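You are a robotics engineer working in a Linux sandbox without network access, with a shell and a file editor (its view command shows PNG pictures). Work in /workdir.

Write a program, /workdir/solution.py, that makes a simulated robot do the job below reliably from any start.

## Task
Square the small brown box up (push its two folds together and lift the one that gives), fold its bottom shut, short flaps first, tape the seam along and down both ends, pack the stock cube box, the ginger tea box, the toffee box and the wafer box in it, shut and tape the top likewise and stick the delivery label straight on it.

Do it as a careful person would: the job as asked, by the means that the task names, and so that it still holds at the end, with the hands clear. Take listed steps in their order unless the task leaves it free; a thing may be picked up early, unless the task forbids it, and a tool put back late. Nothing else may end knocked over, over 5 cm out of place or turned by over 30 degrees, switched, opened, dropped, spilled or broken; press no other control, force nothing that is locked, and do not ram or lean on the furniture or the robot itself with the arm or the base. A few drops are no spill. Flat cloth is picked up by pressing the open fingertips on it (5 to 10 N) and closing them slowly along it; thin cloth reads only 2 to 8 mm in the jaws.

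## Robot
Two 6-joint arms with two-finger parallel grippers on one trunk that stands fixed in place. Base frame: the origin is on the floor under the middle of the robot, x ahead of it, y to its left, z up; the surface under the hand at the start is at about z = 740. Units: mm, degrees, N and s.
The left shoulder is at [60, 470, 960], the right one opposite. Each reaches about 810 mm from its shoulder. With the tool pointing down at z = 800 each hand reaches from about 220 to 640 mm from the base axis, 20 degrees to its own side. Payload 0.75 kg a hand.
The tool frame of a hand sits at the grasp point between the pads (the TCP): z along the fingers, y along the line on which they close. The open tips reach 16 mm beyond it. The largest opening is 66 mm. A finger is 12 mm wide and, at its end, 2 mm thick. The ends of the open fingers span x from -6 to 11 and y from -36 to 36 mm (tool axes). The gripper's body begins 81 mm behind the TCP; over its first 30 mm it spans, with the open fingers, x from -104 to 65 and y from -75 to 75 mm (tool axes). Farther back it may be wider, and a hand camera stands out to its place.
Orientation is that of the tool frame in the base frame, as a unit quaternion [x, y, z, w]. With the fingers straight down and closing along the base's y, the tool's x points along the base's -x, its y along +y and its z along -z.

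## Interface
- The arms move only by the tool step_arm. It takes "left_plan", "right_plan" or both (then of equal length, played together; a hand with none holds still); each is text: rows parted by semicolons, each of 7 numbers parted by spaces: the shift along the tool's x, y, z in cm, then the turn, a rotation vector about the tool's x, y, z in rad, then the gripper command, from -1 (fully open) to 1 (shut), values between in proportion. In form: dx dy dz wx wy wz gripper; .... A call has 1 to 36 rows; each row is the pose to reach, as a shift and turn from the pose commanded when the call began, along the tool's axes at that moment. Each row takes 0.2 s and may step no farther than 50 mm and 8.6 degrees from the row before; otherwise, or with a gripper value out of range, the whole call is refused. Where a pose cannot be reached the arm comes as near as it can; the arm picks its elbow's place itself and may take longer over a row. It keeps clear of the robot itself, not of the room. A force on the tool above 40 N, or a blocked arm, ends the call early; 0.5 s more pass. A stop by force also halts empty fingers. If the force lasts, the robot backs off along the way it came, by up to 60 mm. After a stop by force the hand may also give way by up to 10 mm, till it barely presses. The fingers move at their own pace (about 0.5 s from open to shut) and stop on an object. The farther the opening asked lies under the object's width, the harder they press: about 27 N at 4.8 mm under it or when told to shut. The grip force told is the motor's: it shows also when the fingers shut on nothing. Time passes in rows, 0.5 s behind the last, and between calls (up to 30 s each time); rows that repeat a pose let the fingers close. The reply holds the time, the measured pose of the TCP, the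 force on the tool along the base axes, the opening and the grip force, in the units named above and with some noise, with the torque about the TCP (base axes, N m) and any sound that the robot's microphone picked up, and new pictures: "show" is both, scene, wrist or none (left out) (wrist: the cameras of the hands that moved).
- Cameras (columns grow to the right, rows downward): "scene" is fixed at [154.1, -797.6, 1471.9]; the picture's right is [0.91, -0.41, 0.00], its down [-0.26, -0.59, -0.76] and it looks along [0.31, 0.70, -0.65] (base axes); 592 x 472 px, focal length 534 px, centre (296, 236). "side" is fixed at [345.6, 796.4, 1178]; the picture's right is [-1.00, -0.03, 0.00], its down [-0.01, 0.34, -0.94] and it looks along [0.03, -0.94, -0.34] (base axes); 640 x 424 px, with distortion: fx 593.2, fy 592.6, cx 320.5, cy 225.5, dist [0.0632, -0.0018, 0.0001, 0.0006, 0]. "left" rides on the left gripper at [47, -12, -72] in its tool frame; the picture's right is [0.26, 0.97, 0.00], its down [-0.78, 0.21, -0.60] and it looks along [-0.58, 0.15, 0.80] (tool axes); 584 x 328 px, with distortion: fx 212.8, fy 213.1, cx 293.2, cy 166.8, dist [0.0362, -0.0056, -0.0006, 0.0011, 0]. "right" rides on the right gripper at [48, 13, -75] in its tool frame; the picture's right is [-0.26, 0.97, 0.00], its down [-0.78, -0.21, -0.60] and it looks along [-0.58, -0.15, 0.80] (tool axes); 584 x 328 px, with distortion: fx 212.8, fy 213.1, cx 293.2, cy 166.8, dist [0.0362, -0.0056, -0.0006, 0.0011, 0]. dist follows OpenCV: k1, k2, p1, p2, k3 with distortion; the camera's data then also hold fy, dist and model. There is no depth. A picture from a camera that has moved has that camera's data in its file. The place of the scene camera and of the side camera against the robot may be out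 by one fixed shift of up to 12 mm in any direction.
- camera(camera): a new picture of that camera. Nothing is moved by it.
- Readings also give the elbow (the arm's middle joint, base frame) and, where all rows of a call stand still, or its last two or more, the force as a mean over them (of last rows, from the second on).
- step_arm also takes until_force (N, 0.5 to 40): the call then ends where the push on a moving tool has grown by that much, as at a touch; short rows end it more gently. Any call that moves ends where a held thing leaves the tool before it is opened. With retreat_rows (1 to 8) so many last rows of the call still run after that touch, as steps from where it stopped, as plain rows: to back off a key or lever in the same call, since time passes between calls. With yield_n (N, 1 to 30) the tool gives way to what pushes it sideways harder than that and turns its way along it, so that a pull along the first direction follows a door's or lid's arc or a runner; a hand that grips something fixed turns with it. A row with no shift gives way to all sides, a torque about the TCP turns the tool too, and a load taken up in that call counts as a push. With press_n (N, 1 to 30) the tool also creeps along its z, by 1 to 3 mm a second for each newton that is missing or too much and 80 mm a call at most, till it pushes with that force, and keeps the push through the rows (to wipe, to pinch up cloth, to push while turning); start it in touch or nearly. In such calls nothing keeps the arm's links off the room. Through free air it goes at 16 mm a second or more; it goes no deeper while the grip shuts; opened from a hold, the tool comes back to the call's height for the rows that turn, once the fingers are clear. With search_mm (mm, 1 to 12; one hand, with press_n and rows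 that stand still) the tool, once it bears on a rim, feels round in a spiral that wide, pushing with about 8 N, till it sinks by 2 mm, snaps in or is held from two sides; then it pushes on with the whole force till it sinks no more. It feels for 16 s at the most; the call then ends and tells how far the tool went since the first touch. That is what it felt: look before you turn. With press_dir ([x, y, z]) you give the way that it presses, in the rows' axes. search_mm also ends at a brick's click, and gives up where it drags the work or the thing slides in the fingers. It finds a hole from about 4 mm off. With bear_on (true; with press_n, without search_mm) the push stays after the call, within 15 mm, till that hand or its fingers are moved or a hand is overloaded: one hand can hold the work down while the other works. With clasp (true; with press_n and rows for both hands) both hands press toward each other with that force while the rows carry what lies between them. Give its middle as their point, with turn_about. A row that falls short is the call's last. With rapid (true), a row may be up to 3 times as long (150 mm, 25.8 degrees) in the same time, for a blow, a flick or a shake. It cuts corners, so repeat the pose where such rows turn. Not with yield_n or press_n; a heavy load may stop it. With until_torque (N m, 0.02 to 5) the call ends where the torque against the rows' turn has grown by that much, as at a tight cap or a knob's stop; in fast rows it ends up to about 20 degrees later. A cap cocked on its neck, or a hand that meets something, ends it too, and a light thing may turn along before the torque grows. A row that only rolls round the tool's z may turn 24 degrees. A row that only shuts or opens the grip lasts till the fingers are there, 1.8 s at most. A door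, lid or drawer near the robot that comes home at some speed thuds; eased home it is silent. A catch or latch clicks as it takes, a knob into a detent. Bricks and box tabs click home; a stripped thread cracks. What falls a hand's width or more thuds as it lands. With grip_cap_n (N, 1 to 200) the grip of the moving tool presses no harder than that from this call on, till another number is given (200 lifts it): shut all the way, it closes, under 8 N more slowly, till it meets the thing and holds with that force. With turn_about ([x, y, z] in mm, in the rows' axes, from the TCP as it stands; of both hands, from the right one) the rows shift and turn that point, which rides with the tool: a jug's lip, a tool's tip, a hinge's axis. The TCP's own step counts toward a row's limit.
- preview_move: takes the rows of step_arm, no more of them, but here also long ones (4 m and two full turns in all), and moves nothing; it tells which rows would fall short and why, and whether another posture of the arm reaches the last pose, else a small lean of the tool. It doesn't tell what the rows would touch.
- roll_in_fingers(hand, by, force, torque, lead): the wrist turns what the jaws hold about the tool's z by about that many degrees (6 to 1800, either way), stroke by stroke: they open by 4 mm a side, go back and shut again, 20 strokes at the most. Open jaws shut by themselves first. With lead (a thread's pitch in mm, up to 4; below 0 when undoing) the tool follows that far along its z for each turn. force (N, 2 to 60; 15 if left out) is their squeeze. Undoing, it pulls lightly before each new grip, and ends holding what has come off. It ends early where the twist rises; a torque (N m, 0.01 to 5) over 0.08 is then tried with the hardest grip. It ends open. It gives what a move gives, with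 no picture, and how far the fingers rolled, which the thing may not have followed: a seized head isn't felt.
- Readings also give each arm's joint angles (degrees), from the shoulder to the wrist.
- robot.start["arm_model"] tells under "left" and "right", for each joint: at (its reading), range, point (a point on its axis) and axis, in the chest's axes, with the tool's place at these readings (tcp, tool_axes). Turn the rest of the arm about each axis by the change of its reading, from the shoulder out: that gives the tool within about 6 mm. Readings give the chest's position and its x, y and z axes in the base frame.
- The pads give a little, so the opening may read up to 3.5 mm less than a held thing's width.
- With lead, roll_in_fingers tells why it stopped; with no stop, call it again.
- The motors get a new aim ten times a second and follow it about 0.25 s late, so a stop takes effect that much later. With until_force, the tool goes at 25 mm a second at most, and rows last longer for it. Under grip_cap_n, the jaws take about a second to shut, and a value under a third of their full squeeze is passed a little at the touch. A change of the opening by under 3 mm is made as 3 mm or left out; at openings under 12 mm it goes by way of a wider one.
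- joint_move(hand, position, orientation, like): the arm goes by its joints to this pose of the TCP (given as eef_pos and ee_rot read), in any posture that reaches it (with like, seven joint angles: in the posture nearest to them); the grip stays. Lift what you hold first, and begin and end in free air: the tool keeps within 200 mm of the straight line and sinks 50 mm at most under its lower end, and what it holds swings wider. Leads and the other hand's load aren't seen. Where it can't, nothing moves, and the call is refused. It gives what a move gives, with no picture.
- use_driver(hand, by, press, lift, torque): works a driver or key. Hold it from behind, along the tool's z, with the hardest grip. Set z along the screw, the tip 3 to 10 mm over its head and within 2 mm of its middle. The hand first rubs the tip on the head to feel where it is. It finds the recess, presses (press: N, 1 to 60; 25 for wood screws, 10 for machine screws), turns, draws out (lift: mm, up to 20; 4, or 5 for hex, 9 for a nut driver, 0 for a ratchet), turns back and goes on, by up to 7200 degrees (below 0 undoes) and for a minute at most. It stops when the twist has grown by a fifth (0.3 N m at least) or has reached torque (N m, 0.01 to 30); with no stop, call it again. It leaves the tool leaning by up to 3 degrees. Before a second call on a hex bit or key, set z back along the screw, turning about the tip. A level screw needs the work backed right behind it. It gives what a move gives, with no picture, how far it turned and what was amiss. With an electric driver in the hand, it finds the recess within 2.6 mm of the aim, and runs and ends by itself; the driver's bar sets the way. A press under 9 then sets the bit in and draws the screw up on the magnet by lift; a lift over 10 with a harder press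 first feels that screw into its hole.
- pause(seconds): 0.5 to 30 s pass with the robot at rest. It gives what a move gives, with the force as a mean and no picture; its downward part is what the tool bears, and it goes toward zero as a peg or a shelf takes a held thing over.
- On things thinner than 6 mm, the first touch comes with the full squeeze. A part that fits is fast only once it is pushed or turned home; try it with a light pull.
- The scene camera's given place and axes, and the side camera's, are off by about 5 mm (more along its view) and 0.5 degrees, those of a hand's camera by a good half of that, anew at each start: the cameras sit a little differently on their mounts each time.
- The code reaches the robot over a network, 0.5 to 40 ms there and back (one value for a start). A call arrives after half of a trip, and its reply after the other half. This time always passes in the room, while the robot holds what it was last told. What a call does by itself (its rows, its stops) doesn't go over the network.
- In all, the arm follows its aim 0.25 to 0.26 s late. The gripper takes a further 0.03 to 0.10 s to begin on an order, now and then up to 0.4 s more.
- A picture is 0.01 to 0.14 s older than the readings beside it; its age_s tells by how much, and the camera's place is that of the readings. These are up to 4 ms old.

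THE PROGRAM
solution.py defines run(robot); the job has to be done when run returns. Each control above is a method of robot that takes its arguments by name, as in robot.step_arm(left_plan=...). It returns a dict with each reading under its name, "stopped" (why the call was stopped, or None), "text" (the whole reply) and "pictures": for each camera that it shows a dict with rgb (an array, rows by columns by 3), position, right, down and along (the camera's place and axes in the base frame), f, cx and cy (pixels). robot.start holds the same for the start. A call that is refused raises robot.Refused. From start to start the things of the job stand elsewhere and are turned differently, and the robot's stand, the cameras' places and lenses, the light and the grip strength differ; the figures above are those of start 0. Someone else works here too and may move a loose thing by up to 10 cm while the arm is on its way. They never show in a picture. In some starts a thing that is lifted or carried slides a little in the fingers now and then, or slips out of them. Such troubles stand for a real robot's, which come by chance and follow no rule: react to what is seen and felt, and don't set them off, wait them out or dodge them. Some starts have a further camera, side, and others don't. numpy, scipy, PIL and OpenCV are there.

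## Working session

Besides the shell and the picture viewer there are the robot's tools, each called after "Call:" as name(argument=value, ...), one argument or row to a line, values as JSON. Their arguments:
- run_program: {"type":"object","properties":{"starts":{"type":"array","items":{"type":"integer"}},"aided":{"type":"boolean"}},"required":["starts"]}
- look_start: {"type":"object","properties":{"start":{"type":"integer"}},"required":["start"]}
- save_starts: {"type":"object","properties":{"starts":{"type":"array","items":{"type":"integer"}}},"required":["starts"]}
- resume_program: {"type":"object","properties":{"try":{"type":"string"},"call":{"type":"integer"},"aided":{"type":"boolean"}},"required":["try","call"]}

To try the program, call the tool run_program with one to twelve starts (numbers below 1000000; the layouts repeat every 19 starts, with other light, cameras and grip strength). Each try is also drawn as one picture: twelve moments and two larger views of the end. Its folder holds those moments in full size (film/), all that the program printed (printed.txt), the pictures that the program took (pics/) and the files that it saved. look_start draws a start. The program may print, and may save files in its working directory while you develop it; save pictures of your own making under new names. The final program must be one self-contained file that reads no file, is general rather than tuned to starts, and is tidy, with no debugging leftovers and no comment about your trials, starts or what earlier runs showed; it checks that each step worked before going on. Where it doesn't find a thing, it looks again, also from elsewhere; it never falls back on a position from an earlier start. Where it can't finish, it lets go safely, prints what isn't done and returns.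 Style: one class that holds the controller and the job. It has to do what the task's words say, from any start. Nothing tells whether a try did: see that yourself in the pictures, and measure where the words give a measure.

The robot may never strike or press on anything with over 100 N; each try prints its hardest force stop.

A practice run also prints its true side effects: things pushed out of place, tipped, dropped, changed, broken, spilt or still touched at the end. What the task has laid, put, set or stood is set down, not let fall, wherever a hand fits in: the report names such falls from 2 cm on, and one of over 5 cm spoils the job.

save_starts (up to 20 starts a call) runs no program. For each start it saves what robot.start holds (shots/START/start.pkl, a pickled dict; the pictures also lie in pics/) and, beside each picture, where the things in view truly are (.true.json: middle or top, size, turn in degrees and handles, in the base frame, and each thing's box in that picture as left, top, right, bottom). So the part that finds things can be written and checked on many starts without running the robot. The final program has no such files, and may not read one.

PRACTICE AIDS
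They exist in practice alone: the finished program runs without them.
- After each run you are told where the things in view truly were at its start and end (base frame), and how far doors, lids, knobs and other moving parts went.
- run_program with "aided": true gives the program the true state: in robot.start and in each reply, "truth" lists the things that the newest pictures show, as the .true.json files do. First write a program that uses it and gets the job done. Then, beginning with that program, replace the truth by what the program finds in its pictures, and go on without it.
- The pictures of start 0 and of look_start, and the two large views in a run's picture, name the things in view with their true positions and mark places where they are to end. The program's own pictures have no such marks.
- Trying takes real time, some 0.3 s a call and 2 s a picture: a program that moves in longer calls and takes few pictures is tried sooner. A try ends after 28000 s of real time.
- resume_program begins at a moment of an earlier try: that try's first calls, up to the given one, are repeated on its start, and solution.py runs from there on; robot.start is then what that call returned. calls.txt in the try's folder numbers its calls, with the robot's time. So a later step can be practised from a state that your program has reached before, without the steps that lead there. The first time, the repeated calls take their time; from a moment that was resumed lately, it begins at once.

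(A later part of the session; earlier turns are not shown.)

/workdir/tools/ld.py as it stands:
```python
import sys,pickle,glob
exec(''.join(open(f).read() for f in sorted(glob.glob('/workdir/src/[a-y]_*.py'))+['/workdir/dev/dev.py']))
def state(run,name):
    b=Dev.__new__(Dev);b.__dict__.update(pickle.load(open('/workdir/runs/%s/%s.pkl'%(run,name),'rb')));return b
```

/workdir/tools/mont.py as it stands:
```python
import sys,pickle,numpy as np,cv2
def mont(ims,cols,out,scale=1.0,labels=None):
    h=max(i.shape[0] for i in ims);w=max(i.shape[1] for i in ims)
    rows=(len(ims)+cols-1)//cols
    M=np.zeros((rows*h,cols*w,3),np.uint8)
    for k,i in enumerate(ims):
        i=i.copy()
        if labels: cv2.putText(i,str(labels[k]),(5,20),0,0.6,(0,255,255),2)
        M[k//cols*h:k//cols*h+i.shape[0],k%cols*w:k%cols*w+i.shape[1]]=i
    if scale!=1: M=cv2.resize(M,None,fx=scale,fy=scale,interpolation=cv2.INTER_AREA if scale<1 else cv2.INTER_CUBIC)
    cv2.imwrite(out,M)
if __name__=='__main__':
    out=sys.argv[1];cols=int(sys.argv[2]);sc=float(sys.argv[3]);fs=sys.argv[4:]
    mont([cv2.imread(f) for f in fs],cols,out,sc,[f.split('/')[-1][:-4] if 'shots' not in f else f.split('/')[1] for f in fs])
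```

```bash
cd /workdir && cat src/c_ctrl.py src/f_carry.py
```

```text
BEST, GOOD, WORST = 27, 8, -25
PACKING_GRIPS = [(pitch / 4 - 2, pitch, 0, side) for pitch in (8, 15) for side in (1, -1)]
SHIFTING_GRIPS = [(abs(pitch) / 8 + abs(roll) / 1.5, pitch, roll, side) for pitch in (0, 12, -12, 24, -24, 36)
                  for roll in (0, 9, -9, 17, -17, 23, -23, 28, -28) for side in (1, -1)]


class Trouble(Exception):
    """A step could not be done."""


class Packer:
    """The two arms, what is known of the table, and the job."""

    def __init__(self, robot):
        self.robot = robot
        self.reading = robot.start
        self.random = np.random.default_rng(0)
        # Calibration: joint offsets, shift of the arm's base, pose of the camera on the hand.
        self.offset = {h: np.zeros(6) for h in SIDE}
        self.base = {h: np.zeros(3) for h in SIDE}
        self.mount = dict(MOUNT)
        self.cast = {}
        # Control: wanted joint readings, their last direction, a correction, and the pose last commanded.
        self.wanted = {h: self.joints(h) for h in SIDE}
        self.way = {h: np.zeros(6) for h in SIDE}
        self.trim = {h: np.zeros(6) for h in SIDE}
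        self.load = {h: np.zeros(4) for h in SIDE}
        self.command = {h: forward(h, q - lag(h, q, 0, self.load[h])) for h, q in self.wanted.items()}
        self.opening = {h: OPEN for h in SIDE}
        # The room: each thing's numbers and blocks, balls round what each hand holds, and the hands that are at work.
        self.known = {}
        self.stance = 'flat'
        self.solids = {'stand': [block(pose(), [-200, -800, 700], [175, 800, 836])],
                       'shoulders': [block(pose(p), [-90, -90, -150], [80, 90, 50]) for p in SHOULDER.values()]}
        self.held = {h: np.zeros((0, 4)) for h in SIDE}
        self.holding = {}
        self.busy = set()
        self.heard = ''
        # The job: where the box is shut and where it is filled, and what is packed.
        self.bench = self.filling = None
        self.packed = []

    # -------------------------------------------------------------- where the arms are

    def joints(self, hand):
        return np.radians(np.delete(self.reading[hand + '_joint angles'], 2))

    def tool(self, hand, q):
        return shifted(forward(hand, q + self.offset[hand]), self.base[hand])

    def at(self, hand):
        return self.tool(hand, self.joints(hand))

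    def aim(self, hand):
        return self.tool(hand, self.wanted[hand])

    def postures(self, hand, T):
        found = [q - self.offset[hand] for q in inverse(hand, shifted(T, -self.base[hand]))]
        return [q for q in found if (q > JOINT_LOW).all() and (q < JOINT_HIGH).all()]

    def balls(self, hand, path, opening=None, held=None):
        """Centres (postures x balls x 3) and radii of the balls round an arm, its hand and its load."""
        if opening is None:
            opening = self.reading[hand + '_width'] if hand in self.holding else self.opening[hand]
        points, _, R = chain(hand, np.atleast_2d(path) + self.offset[hand])
        points = points + self.base[hand]
        local = np.vstack([hand_balls(hand, opening), self.held[hand] if held is None else held])
        share = np.linspace(.15, 1, 6)[:, None]
        fore = points[:, 4:5] + share * (points[:, 2:3] - points[:, 4:5])
        centres = points[:, 5:6] + local[:, :3] @ R.transpose(0, 2, 1)
        return np.concatenate([centres, fore], 1), np.r_[local[:, 3], [36] * 6]

    def obstacles(self, ignore=()):
        return [solid for name in self.solids if name not in ignore for solid in self.solids[name]]

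    def arm_gap(self, hand, path):
        """For each posture, the distance to the other arm."""
        (centres, radii), (theirs, sizes) = self.balls(hand, path), self.balls(OTHER[hand], self.wanted[OTHER[hand]])
        square = (centres ** 2).sum(-1)[..., None] + (theirs[0] ** 2).sum(-1) - 2 * centres @ theirs[0].T
        return ((np.sqrt(np.maximum(square, 0)) - sizes).min(-1) - radii).min(1)

    def clearance(self, hand, path, ignore=(), opening=None):
        """For each posture, the least distance to the table, the things on it and the other arm."""
        centres, radii = self.balls(hand, path, opening)
        room = np.full(centres.shape[:2], 999.0) if 'table' in ignore else centres[..., 2] - TABLE
        for solid in self.obstacles(ignore):
            room = np.minimum(room, block_distance(centres, solid))
        room = (room - radii).min(1)
        return room if 'arm' in ignore else np.minimum(room, self.arm_gap(hand, path) - 15)

    # -------------------------------------------------------------- planning

    def follow(self, hand, q, poses, counts):
        """The joint path from q along straight lines through poses, or None if the arm cannot follow."""
        path, start = [q], self.tool(hand, q)
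        for T, count in zip(poses, counts):
            done, step = 0.0, 1 / count
            while done < 1 - 1e-9:
                found = self.postures(hand, between(start, T, min(1, done + step)))
                found = [f for f in found if np.abs(f - path[-1]).max() < .25]
                if found:
                    path.append(found[0])
                    done, step = done + step, min(2 * step, 1 / count)
                elif step * count > .2:
                    step /= 2
                else:
                    return None
            start = T

    @staticmethod
    def counts(start, poses, mm, deg):
        steps = [apart(A, B) for A, B in zip([start] + poses, poses)]
        return [max(1, math.ceil(max(far / mm, turn / deg))) for far, turn in steps]

    def ways(self, hand, poses):
        """The joint paths, one for each posture of the wrist that can do it, through these poses."""
        counts = self.counts(poses[0], poses[1:], 30, 7)
        paths = [self.follow(hand, q, poses[1:], counts) for q in self.postures(hand, poses[0])]
        return [p for p in paths if p is not None]

    @staticmethod
    def ease(path):
        """Degrees to spare along a path: to the joint ends, a stretched elbow and a straight wrist."""
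        return math.degrees(min((path - JOINT_LOW).min(), (JOINT_HIGH - path).min(), path[:, 2].min() - .4,
                                np.abs(path[:, 4]).min() + .05))

    def rate(self, hand, poses, ignore=(), opening=None):
        """The merit (BEST at most) of the best joint path through poses, and that path."""
        best = (-999, None)
        for path in self.ways(hand, poses):
            ease, room = self.ease(path), self.clearance(hand, path, (*ignore, 'arm'), opening).min()
            merit = min(ease, 15) + min(room, 12) + 4 * min(ease - 4, 0) + 4 * min(room - 1, 0)
            merit -= .3 * np.abs(path[0] - self.wanted[hand]).sum()
            best = max(best, (merit, path), key=lambda r: r[0])
        return best

    @staticmethod
    def best(options, merit):
        """Of options (cost, ...), the one whose merit less its cost is greatest, without its cost; and its merit."""
        score, found = -9999, (None, -999)
        for cost, *option in sorted(options, key=lambda o: o[0]):
            if score >= BEST - 2 - cost:
                break
            value = merit(*option)
            if value - cost > score:
                score, found = value - cost, (option, value)
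        return found

    def choose(self, hand, script, options, ignore=(), opening=None):
        """The poses that a script gives for the best of its options, and their merit."""
        option, merit = self.best(options, lambda *o: self.rate(hand, script(*o), ignore, opening)[0])
        return script(*option), merit

    def route(self, hand, goal, ignore=()):
        """Corners of a joint path to the goal posture that keeps clear of everything and does not tip the load."""
        start, scale = self.wanted[hand], np.array([500, 500, 400, 200, 250, 120])
        ends = np.array([start, goal])
        at_ends = self.clearance(hand, ends, ignore)

        def length(a, b):
            return np.linalg.norm((a - b) * scale, axis=-1)

        def lever(path):
            return np.abs(np.cross(self.load[hand][:3], chain(hand, path)[2][:, 2])[:, 1]).max()

        def free(a, b):
            path = np.linspace(a, b, int(length(a, b) / 12) + 2)
            straight = path[np.abs(path[:, 4]) < .17, 3]
            if len(straight) and np.ptp(straight) > .5 or lever(path) > lever(ends) + 4:
                return False
            needed = np.minimum((at_ends - 2 + .15 * length(path[:, None], ends)).min(1), 22)
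            return (self.clearance(hand, path, ignore) >= needed).all()

        if free(start, goal):
            return [start, goal]
        trees = [[[start]], [[goal]]]
        for attempt in range(1200):
            mine, theirs = trees[attempt % 2], trees[1 - attempt % 2]
            branch = mine[self.random.integers(len(mine))]
            new = branch[-1] + self.random.uniform(0, .4) * (theirs[0][0] - branch[-1])
            new = new + (self.random.normal(size=6) - [0, 1, .5, 0, 0, 0]) * self.random.uniform(20, 110) / scale
            new = np.clip(new, np.maximum(JOINT_LOW, [-1, -.9, .5, -9, -9, -9]), np.minimum(JOINT_HIGH, [1.8, 9, 2.7, 9, 9, 9]))
            if abs(new[4]) < .2 or not free(branch[-1], new):
                continue
            mine.append(branch + [new])
            nearest = min(theirs, key=lambda b: length(b[-1], new) * self.random.uniform(.6, 1))
            if free(new, nearest[-1]):
                corners = (mine[-1] + nearest[::-1])[::1 - 2 * (attempt % 2)]
                short = [0]
                while short[-1] < len(corners) - 1:
                    short.append(next(k for k in range(len(corners) - 1, short[-1], -1)
                                      if k == short[-1] + 1 or free(corners[short[-1]], corners[k])))
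                return [corners[k] for k in short]
        raise Trouble('the %s arm has no free way' % hand)

    # -------------------------------------------------------------- moving

    def call(self, control, **arguments):
        reply = getattr(self.robot, control)(**arguments)
        if 'clock' in reply:
            self.reading = reply
        self.heard += ''.join(line for line in reply['text'].split('\n') if line.startswith('heard'))
        return reply

    def play(self, paths, **options):
        """Plays joint paths of equal length, aiming past sag and friction."""
        first = 0
        while first < len(next(iter(paths.values()))):
            plans = {hand + '_plan': self.rows(hand, path[first:first + 36]) for hand, path in paths.items()}
            reply = self.call('step_arm', **plans, **options)
            if not reply['stopped'] and 'out of reach' not in reply['text']:
                first += 36
                continue
            for hand in paths:
                self.wanted[hand], self.way[hand], self.trim[hand] = self.joints(hand), np.zeros(6), np.zeros(6)
                self.command[hand] = forward(hand, self.wanted[hand])
            row = re.search(r'row (\d+).*held thing left', reply['text'])
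            if not row or self.holding.keys() & paths.keys():
                raise Trouble('a move ended early: %s' % (reply['stopped'] or 'it was out of reach'))
            first += int(row[1])

    def rows(self, hand, path):
        origin, rows = inv(self.command[hand]), []
        for q in path:
            self.way[hand] = np.clip(self.way[hand] + np.degrees(q - self.wanted[hand]) / .1, -1, 1)
            self.wanted[hand] = q
            self.trim[hand] = self.trim[hand] * (self.trim[hand] * self.way[hand] > 0)
            aim = forward(hand, q + self.trim[hand] - lag(hand, q, self.way[hand], self.load[hand]))
            far, turn = apart(self.command[hand], aim)
            self.command[hand] = between(self.command[hand], aim, 1 / max(far / 49, turn / 8.4, 1))
            step = origin @ self.command[hand]
            row = [*step[:3, 3] / 10, *rotvec(step[:3, :3]), 1 - 2 * self.opening[hand] / OPEN]
            rows.append(' '.join('%.6f' % v for v in row))
        return ';'.join(rows)

    def move(self, targets, mm=24, deg=5, **options):
        """Moves hands along straight lines, each to a pose or through a list of poses, mm and deg a row."""
        targets = {h: [T] if isinstance(T, np.ndarray) else list(T) for h, T in targets.items()}
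        counts = np.max([self.counts(self.aim(h), T, mm, deg) for h, T in targets.items()], 0)
        paths = {h: [self.wanted[h]] for h in targets}
        for leg, count in enumerate(counts):
            for count in (count, 2 * count, 4 * count):
                legs = {h: self.follow(h, paths[h][-1], [T[leg]], [count]) for h, T in targets.items()}
                if any(p is None for p in legs.values()):
                    raise Trouble('a move is out of reach')
                if len({len(p) for p in legs.values()}) == 1:
                    break
            for hand, path in legs.items():
                paths[hand] += list(path[1:]) + [path[-1]] * (max(map(len, legs.values())) - len(path))
        self.play({h: p[1:] for h, p in paths.items()}, **options)

    def travel(self, hand, goal, ignore=()):
        """Takes an arm round whatever is in its way to a posture, more slowly if it carries something."""
        self.trim[hand] = np.zeros(6)
        stops, path, pace = self.route(hand, goal, ignore), [], .65 if hand in self.holding else 1
        for a, b in zip(stops, stops[1:]):
            poses = [forward(hand, q) for q in np.linspace(a, b, 13)]
            far, turn = 12 * np.max([apart(A, B) for A, B in zip(poses, poses[1:])], 0)
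            count = math.ceil(max(far / 36, turn / 6.8, np.abs(a - b).max() / .2, .5) / pace)
            path += [a + (b - a) * k / count for k in (.3, *range(1, count), count - .3, count)]
        self.play({hand: path + [goal]})

    def park(self, hand):
        rest = pose([300, 450 * SIDE[hand], 1090], rot(EY, -25) @ DOWN)
        postures = [q for roll in range(0, 360, 45) for q in self.postures(hand, rest @ pose(R=rot(UP, roll)))]
        self.travel(hand, min(postures, key=lambda q: np.abs(q - self.wanted[hand]).sum()))

    def reach(self, hand, poses, ignore=()):
        """Travels to the first of some poses, in the posture from which the rest are best followed."""
        merit, path = self.rate(hand, poses, ignore)
        if merit < WORST:
            raise Trouble('the %s hand cannot get at its work' % hand)
        if OTHER[hand] not in self.busy and self.arm_gap(hand, path).min() < 50:
            self.park(OTHER[hand])
        self.travel(hand, path[0])

    def settle(self, *hands):
        """Makes up for what friction still holds the joints back."""
        for hand in hands:
            error = self.wanted[hand] - self.joints(hand)
            self.trim[hand] = self.trim[hand] + np.where(error * self.way[hand] > 0, error, 0)
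        self.play({h: [self.wanted[h]] for h in hands})

    def jaws(self, hand, opening, rows=2, **options):
        self.opening[hand] = opening
        self.play({hand: [self.wanted[hand]] * rows}, **options)
        return self.reading[hand + '_width']

    # -------------------------------------------------------------- carrying things

    def take(self, hand, name, script, options, width, opening, force):
        """Closes a hand on a thing from above, the best way that a script gives. Gives the option for that way."""
        def plan():
            option, _ = self.best(options, lambda *o: self.rate(hand, script(*o), (name, 'table'), opening)[0])
            self.reach(hand, script(*option), (name, 'table'))
            return option, script(*option)
        self.opening[hand] = opening
        option, way = plan()
        for _ in range(3):
            before = self.known[name]
            moved = np.linalg.norm(self.see(hand, name, here=True)[:2] - before[:2])
            option, way = plan()
            if moved < 15:
                break
        self.move({hand: way[1]}, mm=16)
        self.settle(hand)
        self.confirm(hand, name)
        self.move({hand: way[2]}, mm=8)
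        if not -5 < self.jaws(hand, 0, rows=6, grip_cap_n=force) - width < 9:
            self.jaws(hand, OPEN, grip_cap_n=200)
            raise Trouble('the fingers missed the %s' % name)
        self.holding[hand] = (name, way, opening)
        del self.solids[name]
        return option

    def put(self, hand, way, opening, ignore=()):
        """Sets what a hand holds down at the end of a way, and goes back along it."""
        self.reach(hand, way, (*ignore, 'table'))
        self.move({hand: way[1:-1]}, mm=14)
        self.settle(hand)
        self.move({hand: way[-1]}, mm=6)
        self.unload(hand)
        self.jaws(hand, opening, rows=3, grip_cap_n=200)
        self.move({hand: way[1::-1] if len(way) == 3 else descent(way[-1])[0]}, mm=14)

    def unload(self, hand):
        self.load[hand], self.held[hand] = np.zeros(4), np.zeros((0, 4))
        return self.holding.pop(hand)[0]

    def put_back(self, hand):
        name, way, opening = self.holding[hand]
        self.put(hand, way[:1:-1], opening)
        self.note(name, self.known[name])

    def grip_for(self, hand, name, solid, grips):
        """The best of some grips on one of the goods, and its merit."""
        return self.best(grips, lambda *grip: self.rate(hand, goods_picking(solid, *grip), (name, 'table'), OPEN)[0])

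    def lift_goods(self, hand, name, grips):
        """Picks up one of the goods, and gives the tool's pose in its frame."""
        def script(*grip):
            return goods_picking(self.solids[name][0], *grip)
        half = self.solids[name][0][1]
        pitch, _, side = self.take(hand, name, script, grips, 2 * half[1] - 1, OPEN, 12)
        grip = shifted(goods_grip(half, pitch, 0, side), (self.at(hand) - self.aim(hand))[2, 3] * UP)
        self.load[hand][3] = .8
        self.held[hand] = np.array([[*apply(inv(grip), [x, 0, 0]), half[2]] for x in (-24, 0, 24)])
        self.move({hand: self.holding[hand][1][3:]}, mm=14)
        return grip

    def shift_goods(self, name, free=lambda solid: True):
        """Sets one of the goods on a free spot, if possible where the right hand can take it for packing."""
        def merit(x):
            solid, = goods_solids(name, x)
            if gap(solid, self.obstacles((name,))) < 25 or not free(solid):
                return -999
            handy = self.grip_for('right', name, solid, PACKING_GRIPS)[1]
            return self.rate(hand, descent(solid[0] @ grip), (name, 'table'), OPEN)[0] + np.clip(handy - 20, -12, 0)
        found = {hand: self.grip_for(hand, name, self.solids[name][0], SHIFTING_GRIPS) for hand in SIDE}
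        hand = max(SIDE, key=lambda h: found[h][1] - abs(found[h][0][1]) / 1.5 + 4 * SIDE[h])
        pitch, _, side = found[hand][0]
        grip = goods_grip(self.solids[name][0][1], pitch, 0, side)
        spots = [(abs(y) / 100, np.r_[x, y, turn, self.known[name][3]])
                 for x in range(310, 500, 45) for y in range(-40, 400, 40) for turn in range(-165, 180, 45)]
        if self.best(spots, merit)[1] < WORST:
            raise Trouble('there is no free spot for the %s' % name)
        grip = self.lift_goods(hand, name, SHIFTING_GRIPS)
        (spot,), _ = self.best(spots, merit)
        self.put(hand, descent(goods_solids(name, spot)[0][0] @ grip), OPEN)
        self.note(name, spot)

    def choose_both(self, script, options, openings, ignore=()):
        """The ways that a script gives the two hands for the best of its options."""
        option, _ = self.best(options, lambda *o: min(self.rate(hand, script(hand, *o), ('box', *ignore), opening)[0]
                                                      for hand, opening in zip(SIDE, openings)))
        return {hand: script(hand, *option) for hand in SIDE}

    def together(self, ways, openings, ignore=('box',)):
        """Takes both hands to the beginnings of their ways."""
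        for hand, opening in zip(SIDE, openings):
            self.opening[hand] = opening
            self.reach(hand, ways[hand], ignore)
            self.busy.add(hand)
        self.busy.clear()

    def both(self, ways, first, last, mm):
        self.move({hand: ways[hand][first:last + 1] for hand in SIDE}, mm=mm, deg=6)
```

```bash
cd /workdir && cat src/d_look.py src/e_find.py dev/dev.py; cat lg mk2.sh tools/pk.py tools/sub.py
```

```text
    # -------------------------------------------------------------- looking

    def viewpoints(self, hand, target, distance, slant, ignore=(), fan=180, count=300):
        """Postures from which the hand's camera has a free sight of a point, just past the fingertips."""
        found, chance, solids = [], self.random.uniform, self.obstacles(ignore)
        theirs, sizes = self.balls(OTHER[hand], self.wanted[OTHER[hand]])
        for _ in range(count):
            along = lean(rot(UP, heading(target - SHOULDER[hand]) + chance(-fan, fan)) @ EX, chance(*slant))
            eye = target - chance(*distance) * along
            camera = pose(eye, rot(along, chance(0, 360)) @ axes(along, x=EX) @ rot(EX, -17))
            postures = [q for q in self.postures(hand, camera @ inv(self.mount[hand])) if self.ease(q[None]) > 10]
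            sight = np.linspace(eye, target - 70 * along, 12)
            if postures and (np.linalg.norm(sight[:, None] - theirs, axis=2) - sizes).min() > 30 \
                    and all(block_distance(sight, solid).min() > 15 for solid in solids):
                found += postures
        found = np.reshape(found, (-1, 6))
        return found[(self.clearance(hand, found, opening=OPEN) > 35) & (found[:, 2] < 2.5)] if len(found) else found

    def picture(self, hand):
        """A view from a hand's camera: straightened, sorted by colour, with the arms marked as hiding it."""
        shot = self.call('camera', camera=hand)['pictures'][hand]
        view = dict(hand=hand, joints=self.joints(hand), focus=np.array([shot['f'], shot.get('fy', shot['f'])]),
                    centre=np.array([shot['cx'], shot['cy']]) - .5)
        lens = np.vstack([np.column_stack([np.diag(view['focus']), view['centre']]), UP])
        rgb = cv2.undistort(shot['rgb'], lens, np.array(shot.get('dist', [0] * 5), float)).astype(np.float32)
        colours = view['colours'] = classify(rgb, self.cast.setdefault(hand, colour_cast(rgb)))
        fingers = np.vstack([(FINGER + [0, self.reading[hand + '_width'] / 2, 0]) * [1, s, 1] for s in (1, -1)])
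        fingers = outline(view, project(view, self.mount[hand], fingers), np.arange(len(fingers)).reshape(2, -1))[0]
        other, (height, width) = OTHER[hand], colours.shape
        centres, radii = self.balls(other, self.joints(other), held=np.zeros((0, 4)))
        centres = apply(inv(self.camera(view)), centres[0])
        sight = rays(view, np.stack(np.meshgrid(np.arange(1.5, width, 4), np.arange(1.5, height, 4)), -1))
        beside = np.sqrt(np.abs((centres ** 2).sum(1) - np.maximum(sight @ centres.T, 0) ** 2)) - radii
        beside = cv2.resize(beside.min(-1), (width, height))
        plain = grown(~grown(~np.isin(colours, [COLOURS.index('grey'), COLOURS.index('dark')]) & (fingers == 0), 2), 3)
        vivid = np.isin(colours, [COLOURS.index(name) for name in ('yellow', 'green', 'red', 'blue')])
        hidden = ~vivid & ((fingers > 0) | (beside < -2)) | plain & (grown(fingers, 20) | (beside < 30))
        colours[hidden | grown(rgb.max(-1) == 0, 2)] = COLOURS.index('hidden')
        return dict(view, rgb=rgb, layers=[*cv2.split(chroma(rgb, .4)), rgb[..., 1] / 500])

    def camera(self, view):
        return self.tool(view['hand'], view['joints']) @ self.mount[view['hand']]

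    def drawn(self, views, model):
        """The pixels of a model's corners in each view, and for each look the rows of its shapes."""
        shapes = [shape for look in model for shape in model[look]]
        rows = iter(np.split(np.arange(sum(map(len, shapes))), np.cumsum([len(shape) for shape in shapes])))
        pixels = np.array([project(view, self.camera(view), np.vstack(shapes)) for view in views])
        return pixels, {look: [next(rows) for _ in model[look]] for look in model}

    def cover(self, views, model):
        """The sum of the evidence that a model covers."""
        pixels, groups = self.drawn(views, model)
        total = 0
        for (view, seen), look in itertools.product(zip(views, pixels), groups):
            mask = outline(view, seen, groups[look])[0]
            total += cv2.mean(evidence(view, look), mask)[0] * cv2.countNonZero(mask)
        return total

    def search(self, views, model, guesses, steps):
        """The parameters, climbed to from the best of some guesses, with which a model covers most evidence."""
        results = []
        for score, x in sorted(((self.cover(views, model(x)), x) for x in guesses), key=lambda r: -r[0])[:3]:
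            for scale in (1, .5, .25, .12):
                before = None
                while before != score:
                    before = score
                    for step in np.vstack([np.diag(steps), -np.diag(steps)]) * scale:
                        trial = self.cover(views, model(x + step)) if step.any() else score
                        if trial > score + 2:
                            score, x = trial, x + step
            results.append((score, np.array(x, float)))
        return max(results, key=lambda r: r[0])[1]

    def refine(self, views, model, x, spread, prior=None, widths=(10, 6, 3, 2)):
        """Fits a model's outline to the edges in the views.

        Gives its numbers, for each view how many edge points it hit and sought, and how unsure each number is.
        """
        prior = x if prior is None else prior
        for width in widths:
            pixels, groups = self.drawn(views, model(x))
            slopes = np.stack([self.drawn(views, model(x + d))[0] - pixels for d in .01 * np.eye(len(x))], -1) / .01
            found = [(k, *edges(view, look, pixels[k], groups[look], width))
                     for k, view in enumerate(views) for look in groups]
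            misses = np.concatenate([A @ pixels[k].ravel() - b for k, A, b, _ in found])
            J = np.vstack([A @ slopes[k].reshape(-1, len(x)) for k, A, _, _ in found])
            step, stiff = np.zeros(len(x)), (max(width / 3, 1) / np.array(spread, float)) ** 2
            for scale in (1, .5, .3, .25, .25):
                weighted = J.T / (1 + ((misses + J @ step) / (scale * width)) ** 2)
                step = -np.linalg.solve(weighted @ J + np.diag(stiff), weighted @ misses + stiff * (x - prior))
            x = x + step
        owners = np.concatenate([[k] * len(b) for k, _, b, _ in found]).astype(int)
        hits = np.bincount(owners, np.abs(misses + J @ step) < 1.5, len(views))
        sought = np.bincount([k for k, *_ in found], [sought for *_, sought in found])
        return x, hits, sought, np.sqrt(np.diag(np.linalg.inv(weighted @ J + np.diag(stiff))))

    def blobs(self, views, look, height, low, high):
        """Where patches of a look lie at some height, within these bounds of x and y."""
        found = []
        for view in views:
            camera = self.camera(view)
            _, _, stats, middles = cv2.connectedComponentsWithStats(cv2.erode((evidence(view, look) > 0).astype(np.uint8), None))
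            for sight in rays(view, middles[1:][stats[1:, 4] > 40]) @ camera[:3, :3].T:
                point = (camera[:3, 3] + sight * (height - camera[2, 3]) / min(sight[2], -.01))[:2]
                if (point > low).all() and (point < high).all():
                    found.append(point)
        return found

    # -------------------------------------------------------------- finding things

    def note(self, name, x):
        """Keeps what is known of a thing; the box is one thing in whichever stance."""
        self.known[name] = np.array(x, float)
        if name in STANCES:
            self.stance = name
        if name != 'label':
            self.solids['box' if name in STANCES else name] = THINGS[name]['solids'](self.known[name])

    def fit(self, views, name, guesses):
        """A thing's numbers as some views show them, and whether its outline matches them well."""
        model, spread = THINGS[name]['model'], np.array(THINGS[name]['spread'])
        x = self.search(views, model, guesses, np.r_[20, 20, 10, np.where(spread[3:] > 10, 24, 0)])
        prior = np.where(spread > 10, x, x if name in GOODS else guesses[0])
        x, hits, sought, doubt = self.refine(views, model, x, spread, prior)
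        return x, hits.sum() > max(.5 * sought.sum(), 12) and doubt[:3].max() < 2

    def spot(self, views, name, low, high, headings, extras=()):
        """Guesses at a thing's numbers, from the patches of its colour between two corners of the table."""
        patches = self.blobs(views, THINGS[name]['look'], THINGS[name]['height'], low, high)
        return [np.r_[p, a, extras] for p in patches for a in headings]

    def see(self, hand, name, here=False, tries=4):
        """Finds a thing anew with a hand's camera: from where that is, if here, and else or then from elsewhere."""
        kind, before, views = THINGS[name], self.known[name], []
        x = before
        for attempt in range(tries):
            if attempt or not here:
                if attempt > 1 and OTHER[hand] not in self.busy:
                    self.park(OTHER[hand])
                places = self.viewpoints(hand, np.r_[x[:2], kind['height']], np.add(kind['distance'], [0, 60 * attempt]),
                                         np.add(kind['slant'], [0, 5 * attempt]),
                                         ('box' if name in (*STANCES, 'label') else name,),
                                         22 + 15 * attempt if name in BOX_HEIGHT else 180)
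                places = [q for q in places if all(apart(self.tool(hand, q), self.tool(hand, view['joints']))[1] > 35
                                                   for view in views)]
                if not places:
                    continue
                self.opening[hand] = OPEN
                self.travel(hand, min(places, key=lambda q: np.abs(q - self.wanted[hand]).sum()))
            views = views[-1:] + [self.picture(hand)]
            turns = (0, 45, 90, 135) if name in GOODS else before[2] + np.array([-25, 0, 25])
            guesses = [before] + [guess for face in (range(3) if name in GOODS and attempt else [None])
                                  for guess in self.spot(views, name, before[:2] - 130 - 60 * attempt, before[:2] + 130 + 60 * attempt,
                                                         turns, before[3:] if face is None else face)]
            x, sure = self.fit(views, name, guesses)
            if sure:
                self.note(name, x)
                return x
        raise Trouble('the %s is not to be seen' % ('box' if name in STANCES else name))

    def confirm(self, hand, name):
        """Checks from where a hand is that a thing has not been moved meanwhile."""
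        kind, before = THINGS[name], self.known[name]
        x, hits, sought, _ = self.refine([self.picture(hand)], kind['model'], before, np.minimum(kind['spread'], 4),
                                         widths=(16, 8, 4, 3))
        if hits[0] < .3 * sought[0] - 3 or np.linalg.norm(x[:2] - before[:2]) > 9:
            raise Trouble('the %s is no longer where it was' % ('box' if name in STANCES else name))

    def adjust(self, views, x, widths):
        """Fits the flat carton's place and the errors of both arms and their cameras to views of the carton."""
        def model(x):
            for hand, errors in zip(SIDE, x[3:].reshape(2, 15)):
                self.offset[hand], self.base[hand] = np.radians(errors[:6]), errors[6:9]
                self.mount[hand] = shifted(MOUNT[hand], errors[9:12]) @ pose(R=cv2.Rodrigues(np.radians(errors[12:]))[0])
            return flat_model(x)
        spread = [1e4] * 3 + [.8, .8, .8, 3, 3, 3, 12, 5, 5, 5, 4, 4, .3, .3, .3] * 2
        x, hits, sought, _ = self.refine(views, model, x, spread, np.r_[x[:3], np.zeros(30)], widths)
        model(x)
        return x, hits / np.maximum(sought, 1)

    def overview(self, shift):
        """Pictures of the whole table from both hands, high above it."""
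        def above(hand, pitch):
            R = rot(EY, -pitch) @ rot(UP, -15 * SIDE[hand]) @ DOWN
            return pose([310 + 2 * pitch, 230 * SIDE[hand] - 100 + shift, 1110], R)
        views = []
        for hand in sorted(SIDE, key=lambda h: -self.arm_gap(h, self.postures(h, above(h, -5))[0])[0]):
            self.reach(hand, [above(hand, -5), above(hand, 15)])
        for pitch in (-5, 15):
            self.move({hand: [above(hand, pitch)] * 2 for hand in SIDE})
            views += [self.picture(hand) for hand in SIDE]
        return views

    def tour(self, hand, target, count=7):
        """Pictures of a point from postures that differ as much as they can."""
        places, chosen, views = self.viewpoints(hand, target, (200, 430), (0, 55), ('unseen',), count=1200), [self.wanted[hand]], []
        for _ in range(min(count, len(places))):
            chosen.append(places[np.linalg.norm((places[:, None] - chosen) * [2, 2, 2, 1, 1.5, .7], axis=2).min(1).argmax()])
        chosen = chosen[1:]
        while chosen:
            self.travel(hand, chosen.pop(np.argmin([np.abs(q - self.wanted[hand]).sum() for q in chosen])))
            views.append(self.picture(hand))
        return views

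    def survey(self):
        """Calibrates both arms on the flat carton's outline, and finds everything on the table."""
        self.solids['unseen'] = [block(pose(), [175, -800, 700], [900, 600, 830]), block(pose(), [640, -800, 700], [900, 600, 1050])]
        views = self.overview(self.random.uniform(-60, 60) if self.cast else 0)
        guesses = self.spot(views, 'flat', (120, -600), (680, 100), range(-135, -40, 30))
        if not guesses:
            raise Trouble('the flat box is not to be seen')
        x = np.r_[self.search(views, flat_model, guesses, [24, 24, 12]), np.zeros(30)]
        x, _ = self.adjust(views, x, (40, 30, 20, 10, 5, 3))
        for hand in SIDE:
            self.park(OTHER[hand])
            views += self.tour(hand, apply(lying(x), [-60 * SIDE[hand], 0, 0]))
        x, shares = self.adjust(views, x, (30, 20, 10, 5, 3, 2, 2))
        if np.sort(shares)[2] < .45:
            raise Trouble('the pictures of the flat box do not agree')
        self.note('flat', x[:3])
        areas = {'tape gun': ((200, -850), (780, -200), (-30, 0, 30, 60)), 'feeder': ((380, -150), (780, 450), (-30, 0, 30)),
                 'leaflet': ((550, -750), (1100, 250), (-30, 0, 30)),
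                 **{name: ((170, -220), (740, 480), (0, 45, 90, 135), 0) for name in GOODS}}
        for name, area in areas.items():
            guesses, model = self.spot(views[:4], name, *area), THINGS[name]['model']
            if not guesses and name != 'leaflet':
                raise Trouble('the %s is not to be seen' % name)
            if name == 'feeder':
                model = lambda x: {**THINGS['feeder']['model'](x), 'dark/white grey': [corners(feeder_solids(x)[0])]}
            if guesses:
                rough = self.search(views[:4], model, guesses, np.r_[24, 24, 12, np.zeros(len(guesses[0]) - 3)])
                self.note(name, self.fit(views, name, [rough])[0])
        del self.solids['unseen']

import pickle, copy, os, sys, time, json, glob, traceback
np.set_printoptions(precision=1, suppress=True, linewidth=200)
BOX = 'small brown box'; GUN = 'red tape gun'
def fmt(v): return '[' + ' '.join('%.0f' % a for a in np.ravel(v)) + ']'
class Dev(Packer):
    """logging, truth and resume; every step stores the state so that resume=(try, k) goes on from step k"""
    def __init__(self, robot, resume=None, last=99, once=False):
        self.n = 0; self.truth = {}; self.k = 0
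        Packer.__init__(self, robot) if not resume else None
        if resume:
            self.__dict__.update(pickle.load(open('/workdir/runs/%s/m%s.pkl' % resume, 'rb'))); self.robot = robot
        else:
            for t in robot.start.get('truth') or []: self.truth[t['name']] = dict(t, n=0)
        self.first, self.last, self.once = self.k, last, once
    def log(self, *a):
        open('log.txt', 'a').write(' '.join(' '.join(map(str, a)).split()) + '\n')
    def steps(self):
        return Packer.steps(self)[self.first:self.last + 1]
    def attempt(self, what, step):
        names = [w for w, _ in Packer.steps(self)]
        if what in names:
            self.k = names.index(what)
            if not os.path.exists('m%d.pkl' % self.k): self.mark(self.k)
        def logged():
            try: step()
            except Exception as e:
                self.log('TROUBLE', self.n, what, repr(e)[:200], ['%s:%d' % (f.name, f.lineno) for f in traceback.extract_tb(sys.exc_info()[2])][1:]); raise
        ok = Packer.attempt(self, what, logged)
        if not ok:
            self.snap('scene')
            if self.once: raise StopIteration
        return ok
    def work(self):
        try: Packer.work(self); self.k += 1; self.mark(self.k)
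        except StopIteration: pass
    def where(self):
        f, out = sys._getframe(2), []
        while f and f.f_code.co_name != 'logged':
            if f.f_code.co_name not in ('play', 'call', 'both', '<listcomp>') and f.f_lineno < Dev.__init__.__code__.co_firstlineno: out.append((f.f_code.co_name, f.f_lineno))
            f = f.f_back
        return '/'.join(n for n, _ in out[::-1]) + (':%d' % out[min(1, len(out) - 1)][1] if out else '')
    def call(self, control, **a):
        self.n += 1
        r = Packer.call(self, control, **a); moved = []
        for t in r.get('truth') or []:
            old = self.truth.get(t['name'], {}); ref = old.get('ref')
            if 'yaw' in t and (t['name'] == BOX or not t['name'].startswith(BOX)):
                now = np.r_[t['centre'], t['yaw'], t['tilt']]
                if ref is not None and np.abs(now - ref).max() > 1.5: moved.append(t['name']); ref = now
                if ref is None: ref = now
            self.truth[t['name']] = dict(t, n=self.n, ref=ref)
        if control == 'step_arm': self.tell(self.where(), [h[0] for h in SIDE if h + '_plan' in a], moved)
        else:
            if moved: self.tell('camera', '', moved)
            self.shot = r['pictures'][a['camera']]
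            pickle.dump(dict(p=self.shot, cam=a['camera'], q={h: self.joints(h) for h in SIDE}, truth=r.get('truth'), offset=self.offset, base=self.base, mount=self.mount, cast=self.cast, known=self.known, stance=self.stance, where=self.where(), width={h: self.reading[h + '_width'] for h in SIDE}), open('%03d.pk' % self.n, 'wb'))
        for line in r['text'].split('\n'):
            k = line.split(':')[0]
            if not (k.startswith(('left_', 'right_', 'chest', 'clock', 'taken', 'stops so far')) or 'allow a turn' in k): self.log('  >', self.n, line[:250])
        return r
    def mark(self, name):
        d = {k: v for k, v in self.__dict__.items() if k not in ('robot', 'shot')}
        d['reading'] = {k: v for k, v in self.reading.items() if k != 'pictures'}
        pickle.dump(d, open('m%s.pkl' % name, 'wb')); self.log('MARK', name, 'call', self.n, 't=%.0f' % self.reading['clock'])
    def snap(self, cam):
        self.call('camera', camera=cam)
    def refine(self, *a, **k):
        r = Packer.refine(self, *a, **k)
        self.log('  fit', self.n, self.where(), np.round(r[0][:8], 1), 'hits', fmt(r[1]), 'of', fmt(r[2]), 'doubt %.1f' % r[3][:3].max())
        return r
    def see(self, hand, name, *a, **k):
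        x = Packer.see(self, hand, name, *a, **k); t = self.true_x(name)
        self.log('  SAW', name, fmt(x), '' if t is None else 'error ' + fmt(np.r_[x[:2] - t[:2], wrap(x[2] - t[2], 180)]))
        return x
    def true_x(self, name):
        try:
            if name == 'flat': F = true_flat({n: t for n, t in self.truth.items() if t['n'] >= self.n - 1}); return np.r_[apply(F, [185, 0, 0])[:2], heading(F[:, 0])]
            if name in STANCES:
                T = self.true_box(2); return np.r_[T[:2, 3], self.truth[BOX]['yaw'] + (90 if name == 'tube' else 0)]
            t = self.truth[{'tape gun': GUN, 'feeder': 'delivery label', 'label': 'delivery label'}.get(name, name)]
            return np.r_[t['centre'][:2], t['yaw'] + (90 if name in ('feeder', 'label') else 0)]
        except Exception: return None
    def tell(self, tag, hands='lr', things=()):
        r = self.reading; s = '%d %s t=%.0f' % (self.n, tag, r['clock'])
        for h in SIDE:
            if h[0] in hands: s += ' | %s %s e%s F%s w%.1f' % (h[0].upper(), fmt(self.at(h)[:3, 3]), fmt(self.at(h)[:3, 3] - self.aim(h)[:3, 3]), fmt(r[h + '_contact_force']), r[h + '_width'])
        ang = {''.join(w[0] for w in n.split()[3:]): t['now'] for n, t in sorted(self.truth.items()) if 'now' in t and t['n'] == self.n}
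        old = self.__dict__.setdefault('ang', {}); ang = {k: v for k, v in ang.items() if abs(v - old.get(k, 0)) > 1.5}; old.update(ang)
        s += ' | ' + ' '.join('%s %.0f' % a for a in ang.items() if a[0] not in ('bw', 'rw') or 'lw' not in ang)
        for n in things:
            t = self.truth[n]; s += ' | %s %s y%d t%d' % (n[:5], fmt(t['centre']), t['yaw'], t['tilt'])
            if n == GUN and 'tape/roll' in tag: s += ' ' + gunpose(self)
        self.log(s)
    def true_box(self, fresh=1):
        """origin in the middle, X left->right, Y to the top flaps, Z front->back"""
        M = {'front': (0, 0, -76.75), 'back': (0, 0, 76.75), 'left': (-111.75, 0, 0), 'right': (111.75, 0, 0)}; A = []; P = []
        last = max(t['n'] for n, t in self.truth.items() if n.startswith(BOX))
        for n, t in self.truth.items():
            w = n.split()[3:]
            if not n.startswith(BOX) or t['n'] < last - fresh + 1 or w == ['inside']: continue
            if not w: A.append(M['front']); P.append(t['centre'])
            elif w[1] == 'wall': A.append(M[w[0]]); P.append(t['centre'])
            else: A.append(np.add(M[w[0]], [0, (51 if w[0] in ('front', 'back') else 47) * (1 if w[1] == 'top' else -1), 0])); P.append(t['pivot'])
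        A, P = np.array(A, float), np.array(P, float)
        R = Rotation.align_vectors(P - P.mean(0), A - A.mean(0))[0].as_matrix()
        return pose(P.mean(0) - R @ A.mean(0), R)
def gunpose(b):
    t = b.truth[GUN]; c = np.array(t['centre'], float); h = np.array(t['handles'], float).ravel()[:3] - c; Bi = inv(b.box())
    h = Bi[:3, :3] @ h; phi = math.degrees(math.atan2(h[2], -h[0])) + 11; r = apply(Bi, c) + axes(-EY, x=EX * cos(phi) - UP * sin(phi)) @ ROLLER
    return 'phi %.0f roller %s' % (phi, fmt(r))
def true_flat(T):
    loc = {'': (110, 0), ' left wall': (75, 0), ' back wall': (260, 0), ' right wall': (295, 0), ' left top flap': (75, 85), ' left bottom flap': (75, -85), ' right top flap': (295, 85), ' right bottom flap': (295, -85), ' front top flap': (110, 88.7), ' front bottom flap': (110, -88.7), ' back top flap': (260, 88.7), ' back bottom flap': (260, -88.7)}
    A = np.array([v for k, v in loc.items() if BOX + k in T]); B = np.array([T[BOX + k]['centre'][:2] for k in loc if BOX + k in T]); assert len(A) > 1
    a = A - A.mean(0); b = B - B.mean(0); R = rot(UP, math.degrees(math.atan2((a[:, 0] * b[:, 1] - a[:, 1] * b[:, 0]).sum(), (a * b).sum())))
    return pose(np.r_[B.mean(0) - R[:2, :2] @ A.mean(0), 740], R)
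#!/bin/bash
# lg run from to [regex to drop]
awk -v a=$2 -v b=$3 '{n=($1=="fit"||$1==">"||$1=="TROUBLE")?$2:($1=="SAW"||$1=="MARK")?m:$1; m=n; if(n+0>=a&&n+0<=b)print}' /workdir/runs/$1/log.txt | grep -Ev "${4:-travel.*\| *$}" | sed -E 's/ t=[0-9]+//; s/(seal|pack|square)\///; s/\/move//; s/ w66.0| w65.9| w66.1| w0.0| w0.1//g; s/ \| *$//; s/ \| \|/ |/; s/-0([] ])/0\1/g'
#!/bin/bash
cd /workdir; ./mk.sh src/[a-y]_*.py dev/dev.py "$@"
exec(open('/workdir/tools/off.py').read())
def load(run,n):
    d=pickle.load(open('/workdir/runs/%s/%03d.pk'%(run,n),'rb'));b=Off();b.offset,b.base,b.mount,b.cast,b.known,b.stance=[d[k] for k in('offset','base','mount','cast','known','stance')];b.d=d
    b.truth={t['name']:dict(t,n=0) for t in d['truth'] or []};b.n=0
    return b,b.view(d)
def sub(f,a,b):
    s=open('/workdir/'+f).read();assert s.count(a)>=1,(f,a);open('/workdir/'+f,'w').write(s.replace(a,b))
def cut(f,a,b,new):
    s=open('/workdir/'+f).read();i=s.index(a);j=s.index(b,i) if b else len(s);open('/workdir/'+f,'w').write(s[:i]+new+s[j:])
```

```bash
cd /workdir && cat tools/crop.py tools/off.py; ls runs/046_start1/*.pk | tail -12; ls runs/046_start4/*.pk | tail -12; ./lg 046_start4 115 165
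```

```text
# crop.py cols half scale files...: crops round the projected point (default the work place) using the .pk camera
import sys,pickle,numpy as np,cv2,os
sys.path.insert(0,'/workdir/tools')
from mont import mont
cols,half,sc=int(sys.argv[1]),int(sys.argv[2]),float(sys.argv[3]);P=np.array(eval(os.environ.get('P','385,-150,900')));ims=[]
for f in sys.argv[4:]:
    p=pickle.load(open(f.rsplit('.',1)[0]+'.pk','rb'))['p'];d=P-p['position'];z=d@p['along'];u=int(p['cx']+p['f']*(d@p['right'])/z);v=int(p['cy']+p['f']*(d@p['down'])/z)
    im=np.pad(p['rgb'][:,:,::-1],((400,400),(400,400),(0,0)))[400+v-half:400+v+half,400+u-half:400+u+half]
    ims.append(cv2.resize((255*(im/255.)**.75).astype(np.uint8),None,fx=sc,fy=sc,interpolation=cv2.INTER_CUBIC))
mont(ims,cols,'/workdir/view/a.png',labels=[f.split('start')[-1].rsplit('.',1)[0] for f in sys.argv[4:]])
exec(open('/workdir/tools/ld.py').read())
sys.path.insert(0,'/workdir/tools')
from mont import mont
class Off(Packer):
    def __init__(s,st=14):
        class R: start=pickle.load(open('/workdir/shots/%d/start.pkl'%st,'rb'))
        Packer.__init__(s,R)
    def view(s,v):
        s.reading={**{h+'_joint angles':np.insert(np.degrees(v['q'][h]),2,0) for h in SIDE},**{h+'_width':v['width'][h] for h in SIDE}}
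        h=v.get('hand') or v['cam'];s.call=lambda *a,**k:{'pictures':{h:v['p']}}
        w=s.picture(h);w['tag']=v.get('tag');return w
PAL=np.array([(200,150,110),(128,128,128),(70,120,170),(0,120,255),(0,255,255),(0,200,0),(0,0,255),(255,0,0),(50,50,50),(255,255,255),(60,0,60)],np.uint8)
def bgr(v):
    return np.ascontiguousarray(v['rgb'][:,:,::-1]).astype(np.uint8)
def draw(b,v,models,cls=False,k=1):
    im=cv2.resize(PAL[v['colours']] if cls else bgr(v),None,fx=k,fy=k)
    for m in models:
        px,gr=b.drawn([v],m)
        for l in gr:
            for h in outline(v,px[0],gr[l])[1]: cv2.polylines(im,[np.rint(((px[0][h]+.5)*k-.5)*8).astype(np.int32)],True,(255,0,255),1,cv2.LINE_AA,3)
    return im

def old_views(run):
    L=pickle.load(open('/workdir/runs/%s/log.pkl'%run,'rb'));out=[];r=None
    for l in L:
        if 'clock' in l['r']: r=l['r']
        if l['what']=='cam' and l['name'] in SIDE and r: out.append(dict(p=l['r']['pictures'][l['name']],hand=l['name'],q={h:np.radians(np.delete(r[h+'_joint angles'],2)) for h in SIDE},width={h:r[h+'_width'] for h in SIDE},truth=l['r'].get('truth') or []))
    return out
runs/046_start1/111.pk
runs/046_start1/113.pk
runs/046_start1/115.pk
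runs/046_start1/119.pk
runs/046_start1/122.pk
runs/046_start1/127.pk
runs/046_start1/146.pk
runs/046_start1/158.pk
runs/046_start1/163.pk
runs/046_start1/166.pk
runs/046_start1/170.pk
runs/046_start1/174.pk
runs/046_start4/115.pk
runs/046_start4/119.pk
runs/046_start4/122.pk
runs/046_start4/128.pk
runs/046_start4/151.pk
runs/046_start4/163.pk
runs/046_start4/168.pk
runs/046_start4/170.pk
runs/046_start4/174.pk
runs/046_start4/188.pk
runs/046_start4/192.pk
runs/046_start4/196.pk
fit 115 tape/take/see/fit:1035 [ 425.1 -486.6 0.3] hits [99] of [122] doubt 0.2
SAW tape gun [425 -487 0] error [8 5 0]
117 tape/take:1131 | R [382 -507 808] e[-3 -2 0] F[2 0 3] w44.1
118 tape/take/settle:1132 | R [382 -503 804] e[-3 2 -3] F[-1 1 1] w44.1
fit 119 tape/take/confirm:1133 [ 425. -486.1 0.8] hits [111] of [167] doubt 0.1
120 tape/take:1134 | R [381 -505 762] e[-4 0 -3] F[0 0 2] w44.1
121 tape/take/jaws:1135 | R [382 -505 762] e[-2 -1 -3] F[-1 0 1] w21.8
fit 122 tape/gun_in_hand:1452 [-0.1 0.3 -1.4] hits [44] of [108] doubt 0.2
123 tape:1455 | R [407 -557 928] e[-1 -1 -3] F[0 1 -7] w21.8 | red t [440 -542 913] y13 t52
124 tape/reach/travel:866 | R [560 -413 1141] e[0 0 -9] F[0 -1 -7] w21.8 | red t [529 -388 1169] y98 t64
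125 tape/reach/travel:866 | R [581 -592 1335] e[5 3 -9] F[0 -1 -6] w21.8 | red t [589 -582 1292] y36 t101
126 tape/reach/travel:866 | R [546 -163 1108] e[1 1 -5] F[-1 0 -3] w21.8 | red t [558 -180 1065] y3 t91
fit 128 tape/gun_in_hand:1458 [ 0.5 0.3 -1.8] hits [42] of [76] doubt 0.3
129 tape/roll:1444 | R [525 -159 1039] e[2 1 -6] F[1 0 -2] w21.8 | red t [537 -176 996] y-4 t90 phi 86 roller [131 -6 -15]
130 tape/roll:1444 | R [502 -158 1039] e[7 -4 -6] F[11 1 -4] w21.8 | red t [516 -176 997] y-3 t91 phi 83 roller [117 -9 -15]
131 tape/roll:1444 | R [501 -157 1088] e[5 -2 -10] F[4 0 -8] w21.8 | red t [515 -175 1046] y-3 t91 phi 82 roller [118 -8 33]
> 131 heard: rip
132 tape/roll:1444 | R [432 -144 1119] e[1 -1 7] F[5 1 3] w21.8 | red t [444 -161 1076] y-13 t90 phi 86 roller [37 -7 65]
> 132 heard: rip, rip, rip
133 tape:1467 | L [426 -85 936] e[3 -3 27] F[5 -3 17]
134 tape/roll:1444 | R [233 -107 1105] e[2 0 8] F[3 3 3] w21.8 | red t [263 -128 1076] y-12 t89 phi 57 roller [-72 -6 65]
> 134 heard: rip, rip, rip, rip, rip
135 tape/roll:1444 | R [142 -91 1014] e[1 0 -3] F[0 0 -2] w21.8 | ftf -1 | small [394 -81 866] y174 t90 | red t [176 -116 999] y-20 t85 phi 42 roller [-124 -10 2]
> 135 heard: rip, rip
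136 tape/roll:1444 | R [163 -94 1024] e[1 1 -6] F[-1 1 -9] w21.8 | red t [194 -120 1003] y-22 t84 phi 50 roller [-125 -11 -3]
137 tape/roll:1444 | R [184 -99 1036] e[0 0 -7] F[0 2 -9] w21.8 | red t [213 -124 1010] y-24 t84 phi 57 roller [-123 -11 -1]
138 tape/roll:1444 | R [208 -104 1045] e[0 0 -7] F[0 0 -7] w21.8 | red t [232 -128 1012] y-28 t83 phi 66 roller [-127 -12 -3]
139 tape/roll:1444 | R [230 -106 1056] e[-4 2 -1] F[-4 -3 -2] w21.8 | red t [249 -129 1019] y-33 t84 phi 74 roller [-131 -10 4]
140 tape:1472 | R [188 -98 1089] e[0 1 -8] F[0 -1 -4] w21.8 | red t [207 -121 1052] y-35 t83
> 140 heard: snap
141 tape:1473 | L [437 -2 1008] e[0 -1 -6] F[6 -4 0]
142 tape/put_back/put/reach/travel:866 | R [411 -197 1158] e[1 0 -5] F[-2 -3 -7] w21.8 | red t [376 -165 1147] y110 t69
143 tape/put_back/put/reach/travel:866 | R [349 -291 1165] e[1 1 -6] F[-4 0 -8] w21.8 | red t [376 -274 1188] y25 t50
144 tape/put_back/put/reach/travel:866 | R [406 -557 930] e[-2 -1 -1] F[-4 2 -4] w21.8 | red t [442 -544 918] y9 t47
145 tape/put_back/put:1145 | R [381 -511 799] e[-1 -1 -1] F[3 -1 -5] w21.8 | red t [419 -498 800] y1 t12
146 tape/put_back/put/settle:1146 | R [381 -510 798] e[-1 1 -2] F[3 -2 -5] w21.8
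147 tape/put_back/put:1147 | R [383 -506 765] e[-1 -2 0] F[0 0 -2] w21.8 | red t [420 -492 771] y1 t2
148 tape/put_back/put/jaws:1149 | R [383 -506 765] e[-2 -1 -1] F[0 -1 0] w43.7 | red t [419 -493 769] y1 t0
149 tape/put_back/put:1150 | R [383 -504 872] e[-2 1 -3] F[0 0 -4] w43.7
MARK 4 call 149
fit 151 turn_over/see/fit:1035 [ 391.1 -153.7 -6.1 0.8 85.4 117.9 79. 93. ] hits [139] of [155] doubt 0.4
SAW inverted [391 -154 -6 1 85 118 79 93] error [6 3 0]
155 turn_over:1322 | L [400 -51 843] e[1 1 -3] F[-3 3 2] | R [378 -256 842] e[-2 0 -3] F[-3 0 2]
156 turn_over/settle:1323 | L [400 -52 843] e[0 0 -3] F[-3 2 1] | R [380 -256 842] e[-1 0 -2] F[-1 0 2]
157 turn_over:1325 | L [403 -61 844] e[5 5 -2] F[-4 12 5] | R [385 -247 842] e[3 -5 -2] F[-4 -10 4] | small [400 -80 866] y173 t90
158 turn_over:1325 | L [378 -100 952] e[8 6 -11] F[1 5 -3] | R [364 -285 959] e[2 -4 -3] F[0 -6 -3] | small [386 -121 929] y-2 t88
159 turn_over:1325 | L [378 -141 827] e[6 6 -10] F[-5 12 0] | R [372 -326 839] e[2 -4 0] F[-1 -6 3] | small [368 -161 799] y-1 t87
160 turn_over:1325 | L [379 -143 820] e[6 4 3] F[-5 18 8] | R [374 -328 821] e[4 -6 2] F[-3 -10 10] | small [368 -161 792] y-1 t90
161 turn_over:1325 | L [371 -95 835] e[-2 1 -8] F[4 -4 -4] | R [368 -373 843] e[-2 1 -2] F[-1 1 -2]
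fit 163 turn_over/see/fit:1035 [ 374.8 -232.9 -1.2 -0.3 0.4 2.5 4.1 28.6] hits [81] of [88] doubt 0.4
SAW upright [375 -233 -1 0 0 2 4 29] error [8 5 0]
MARK 5 call 163
```

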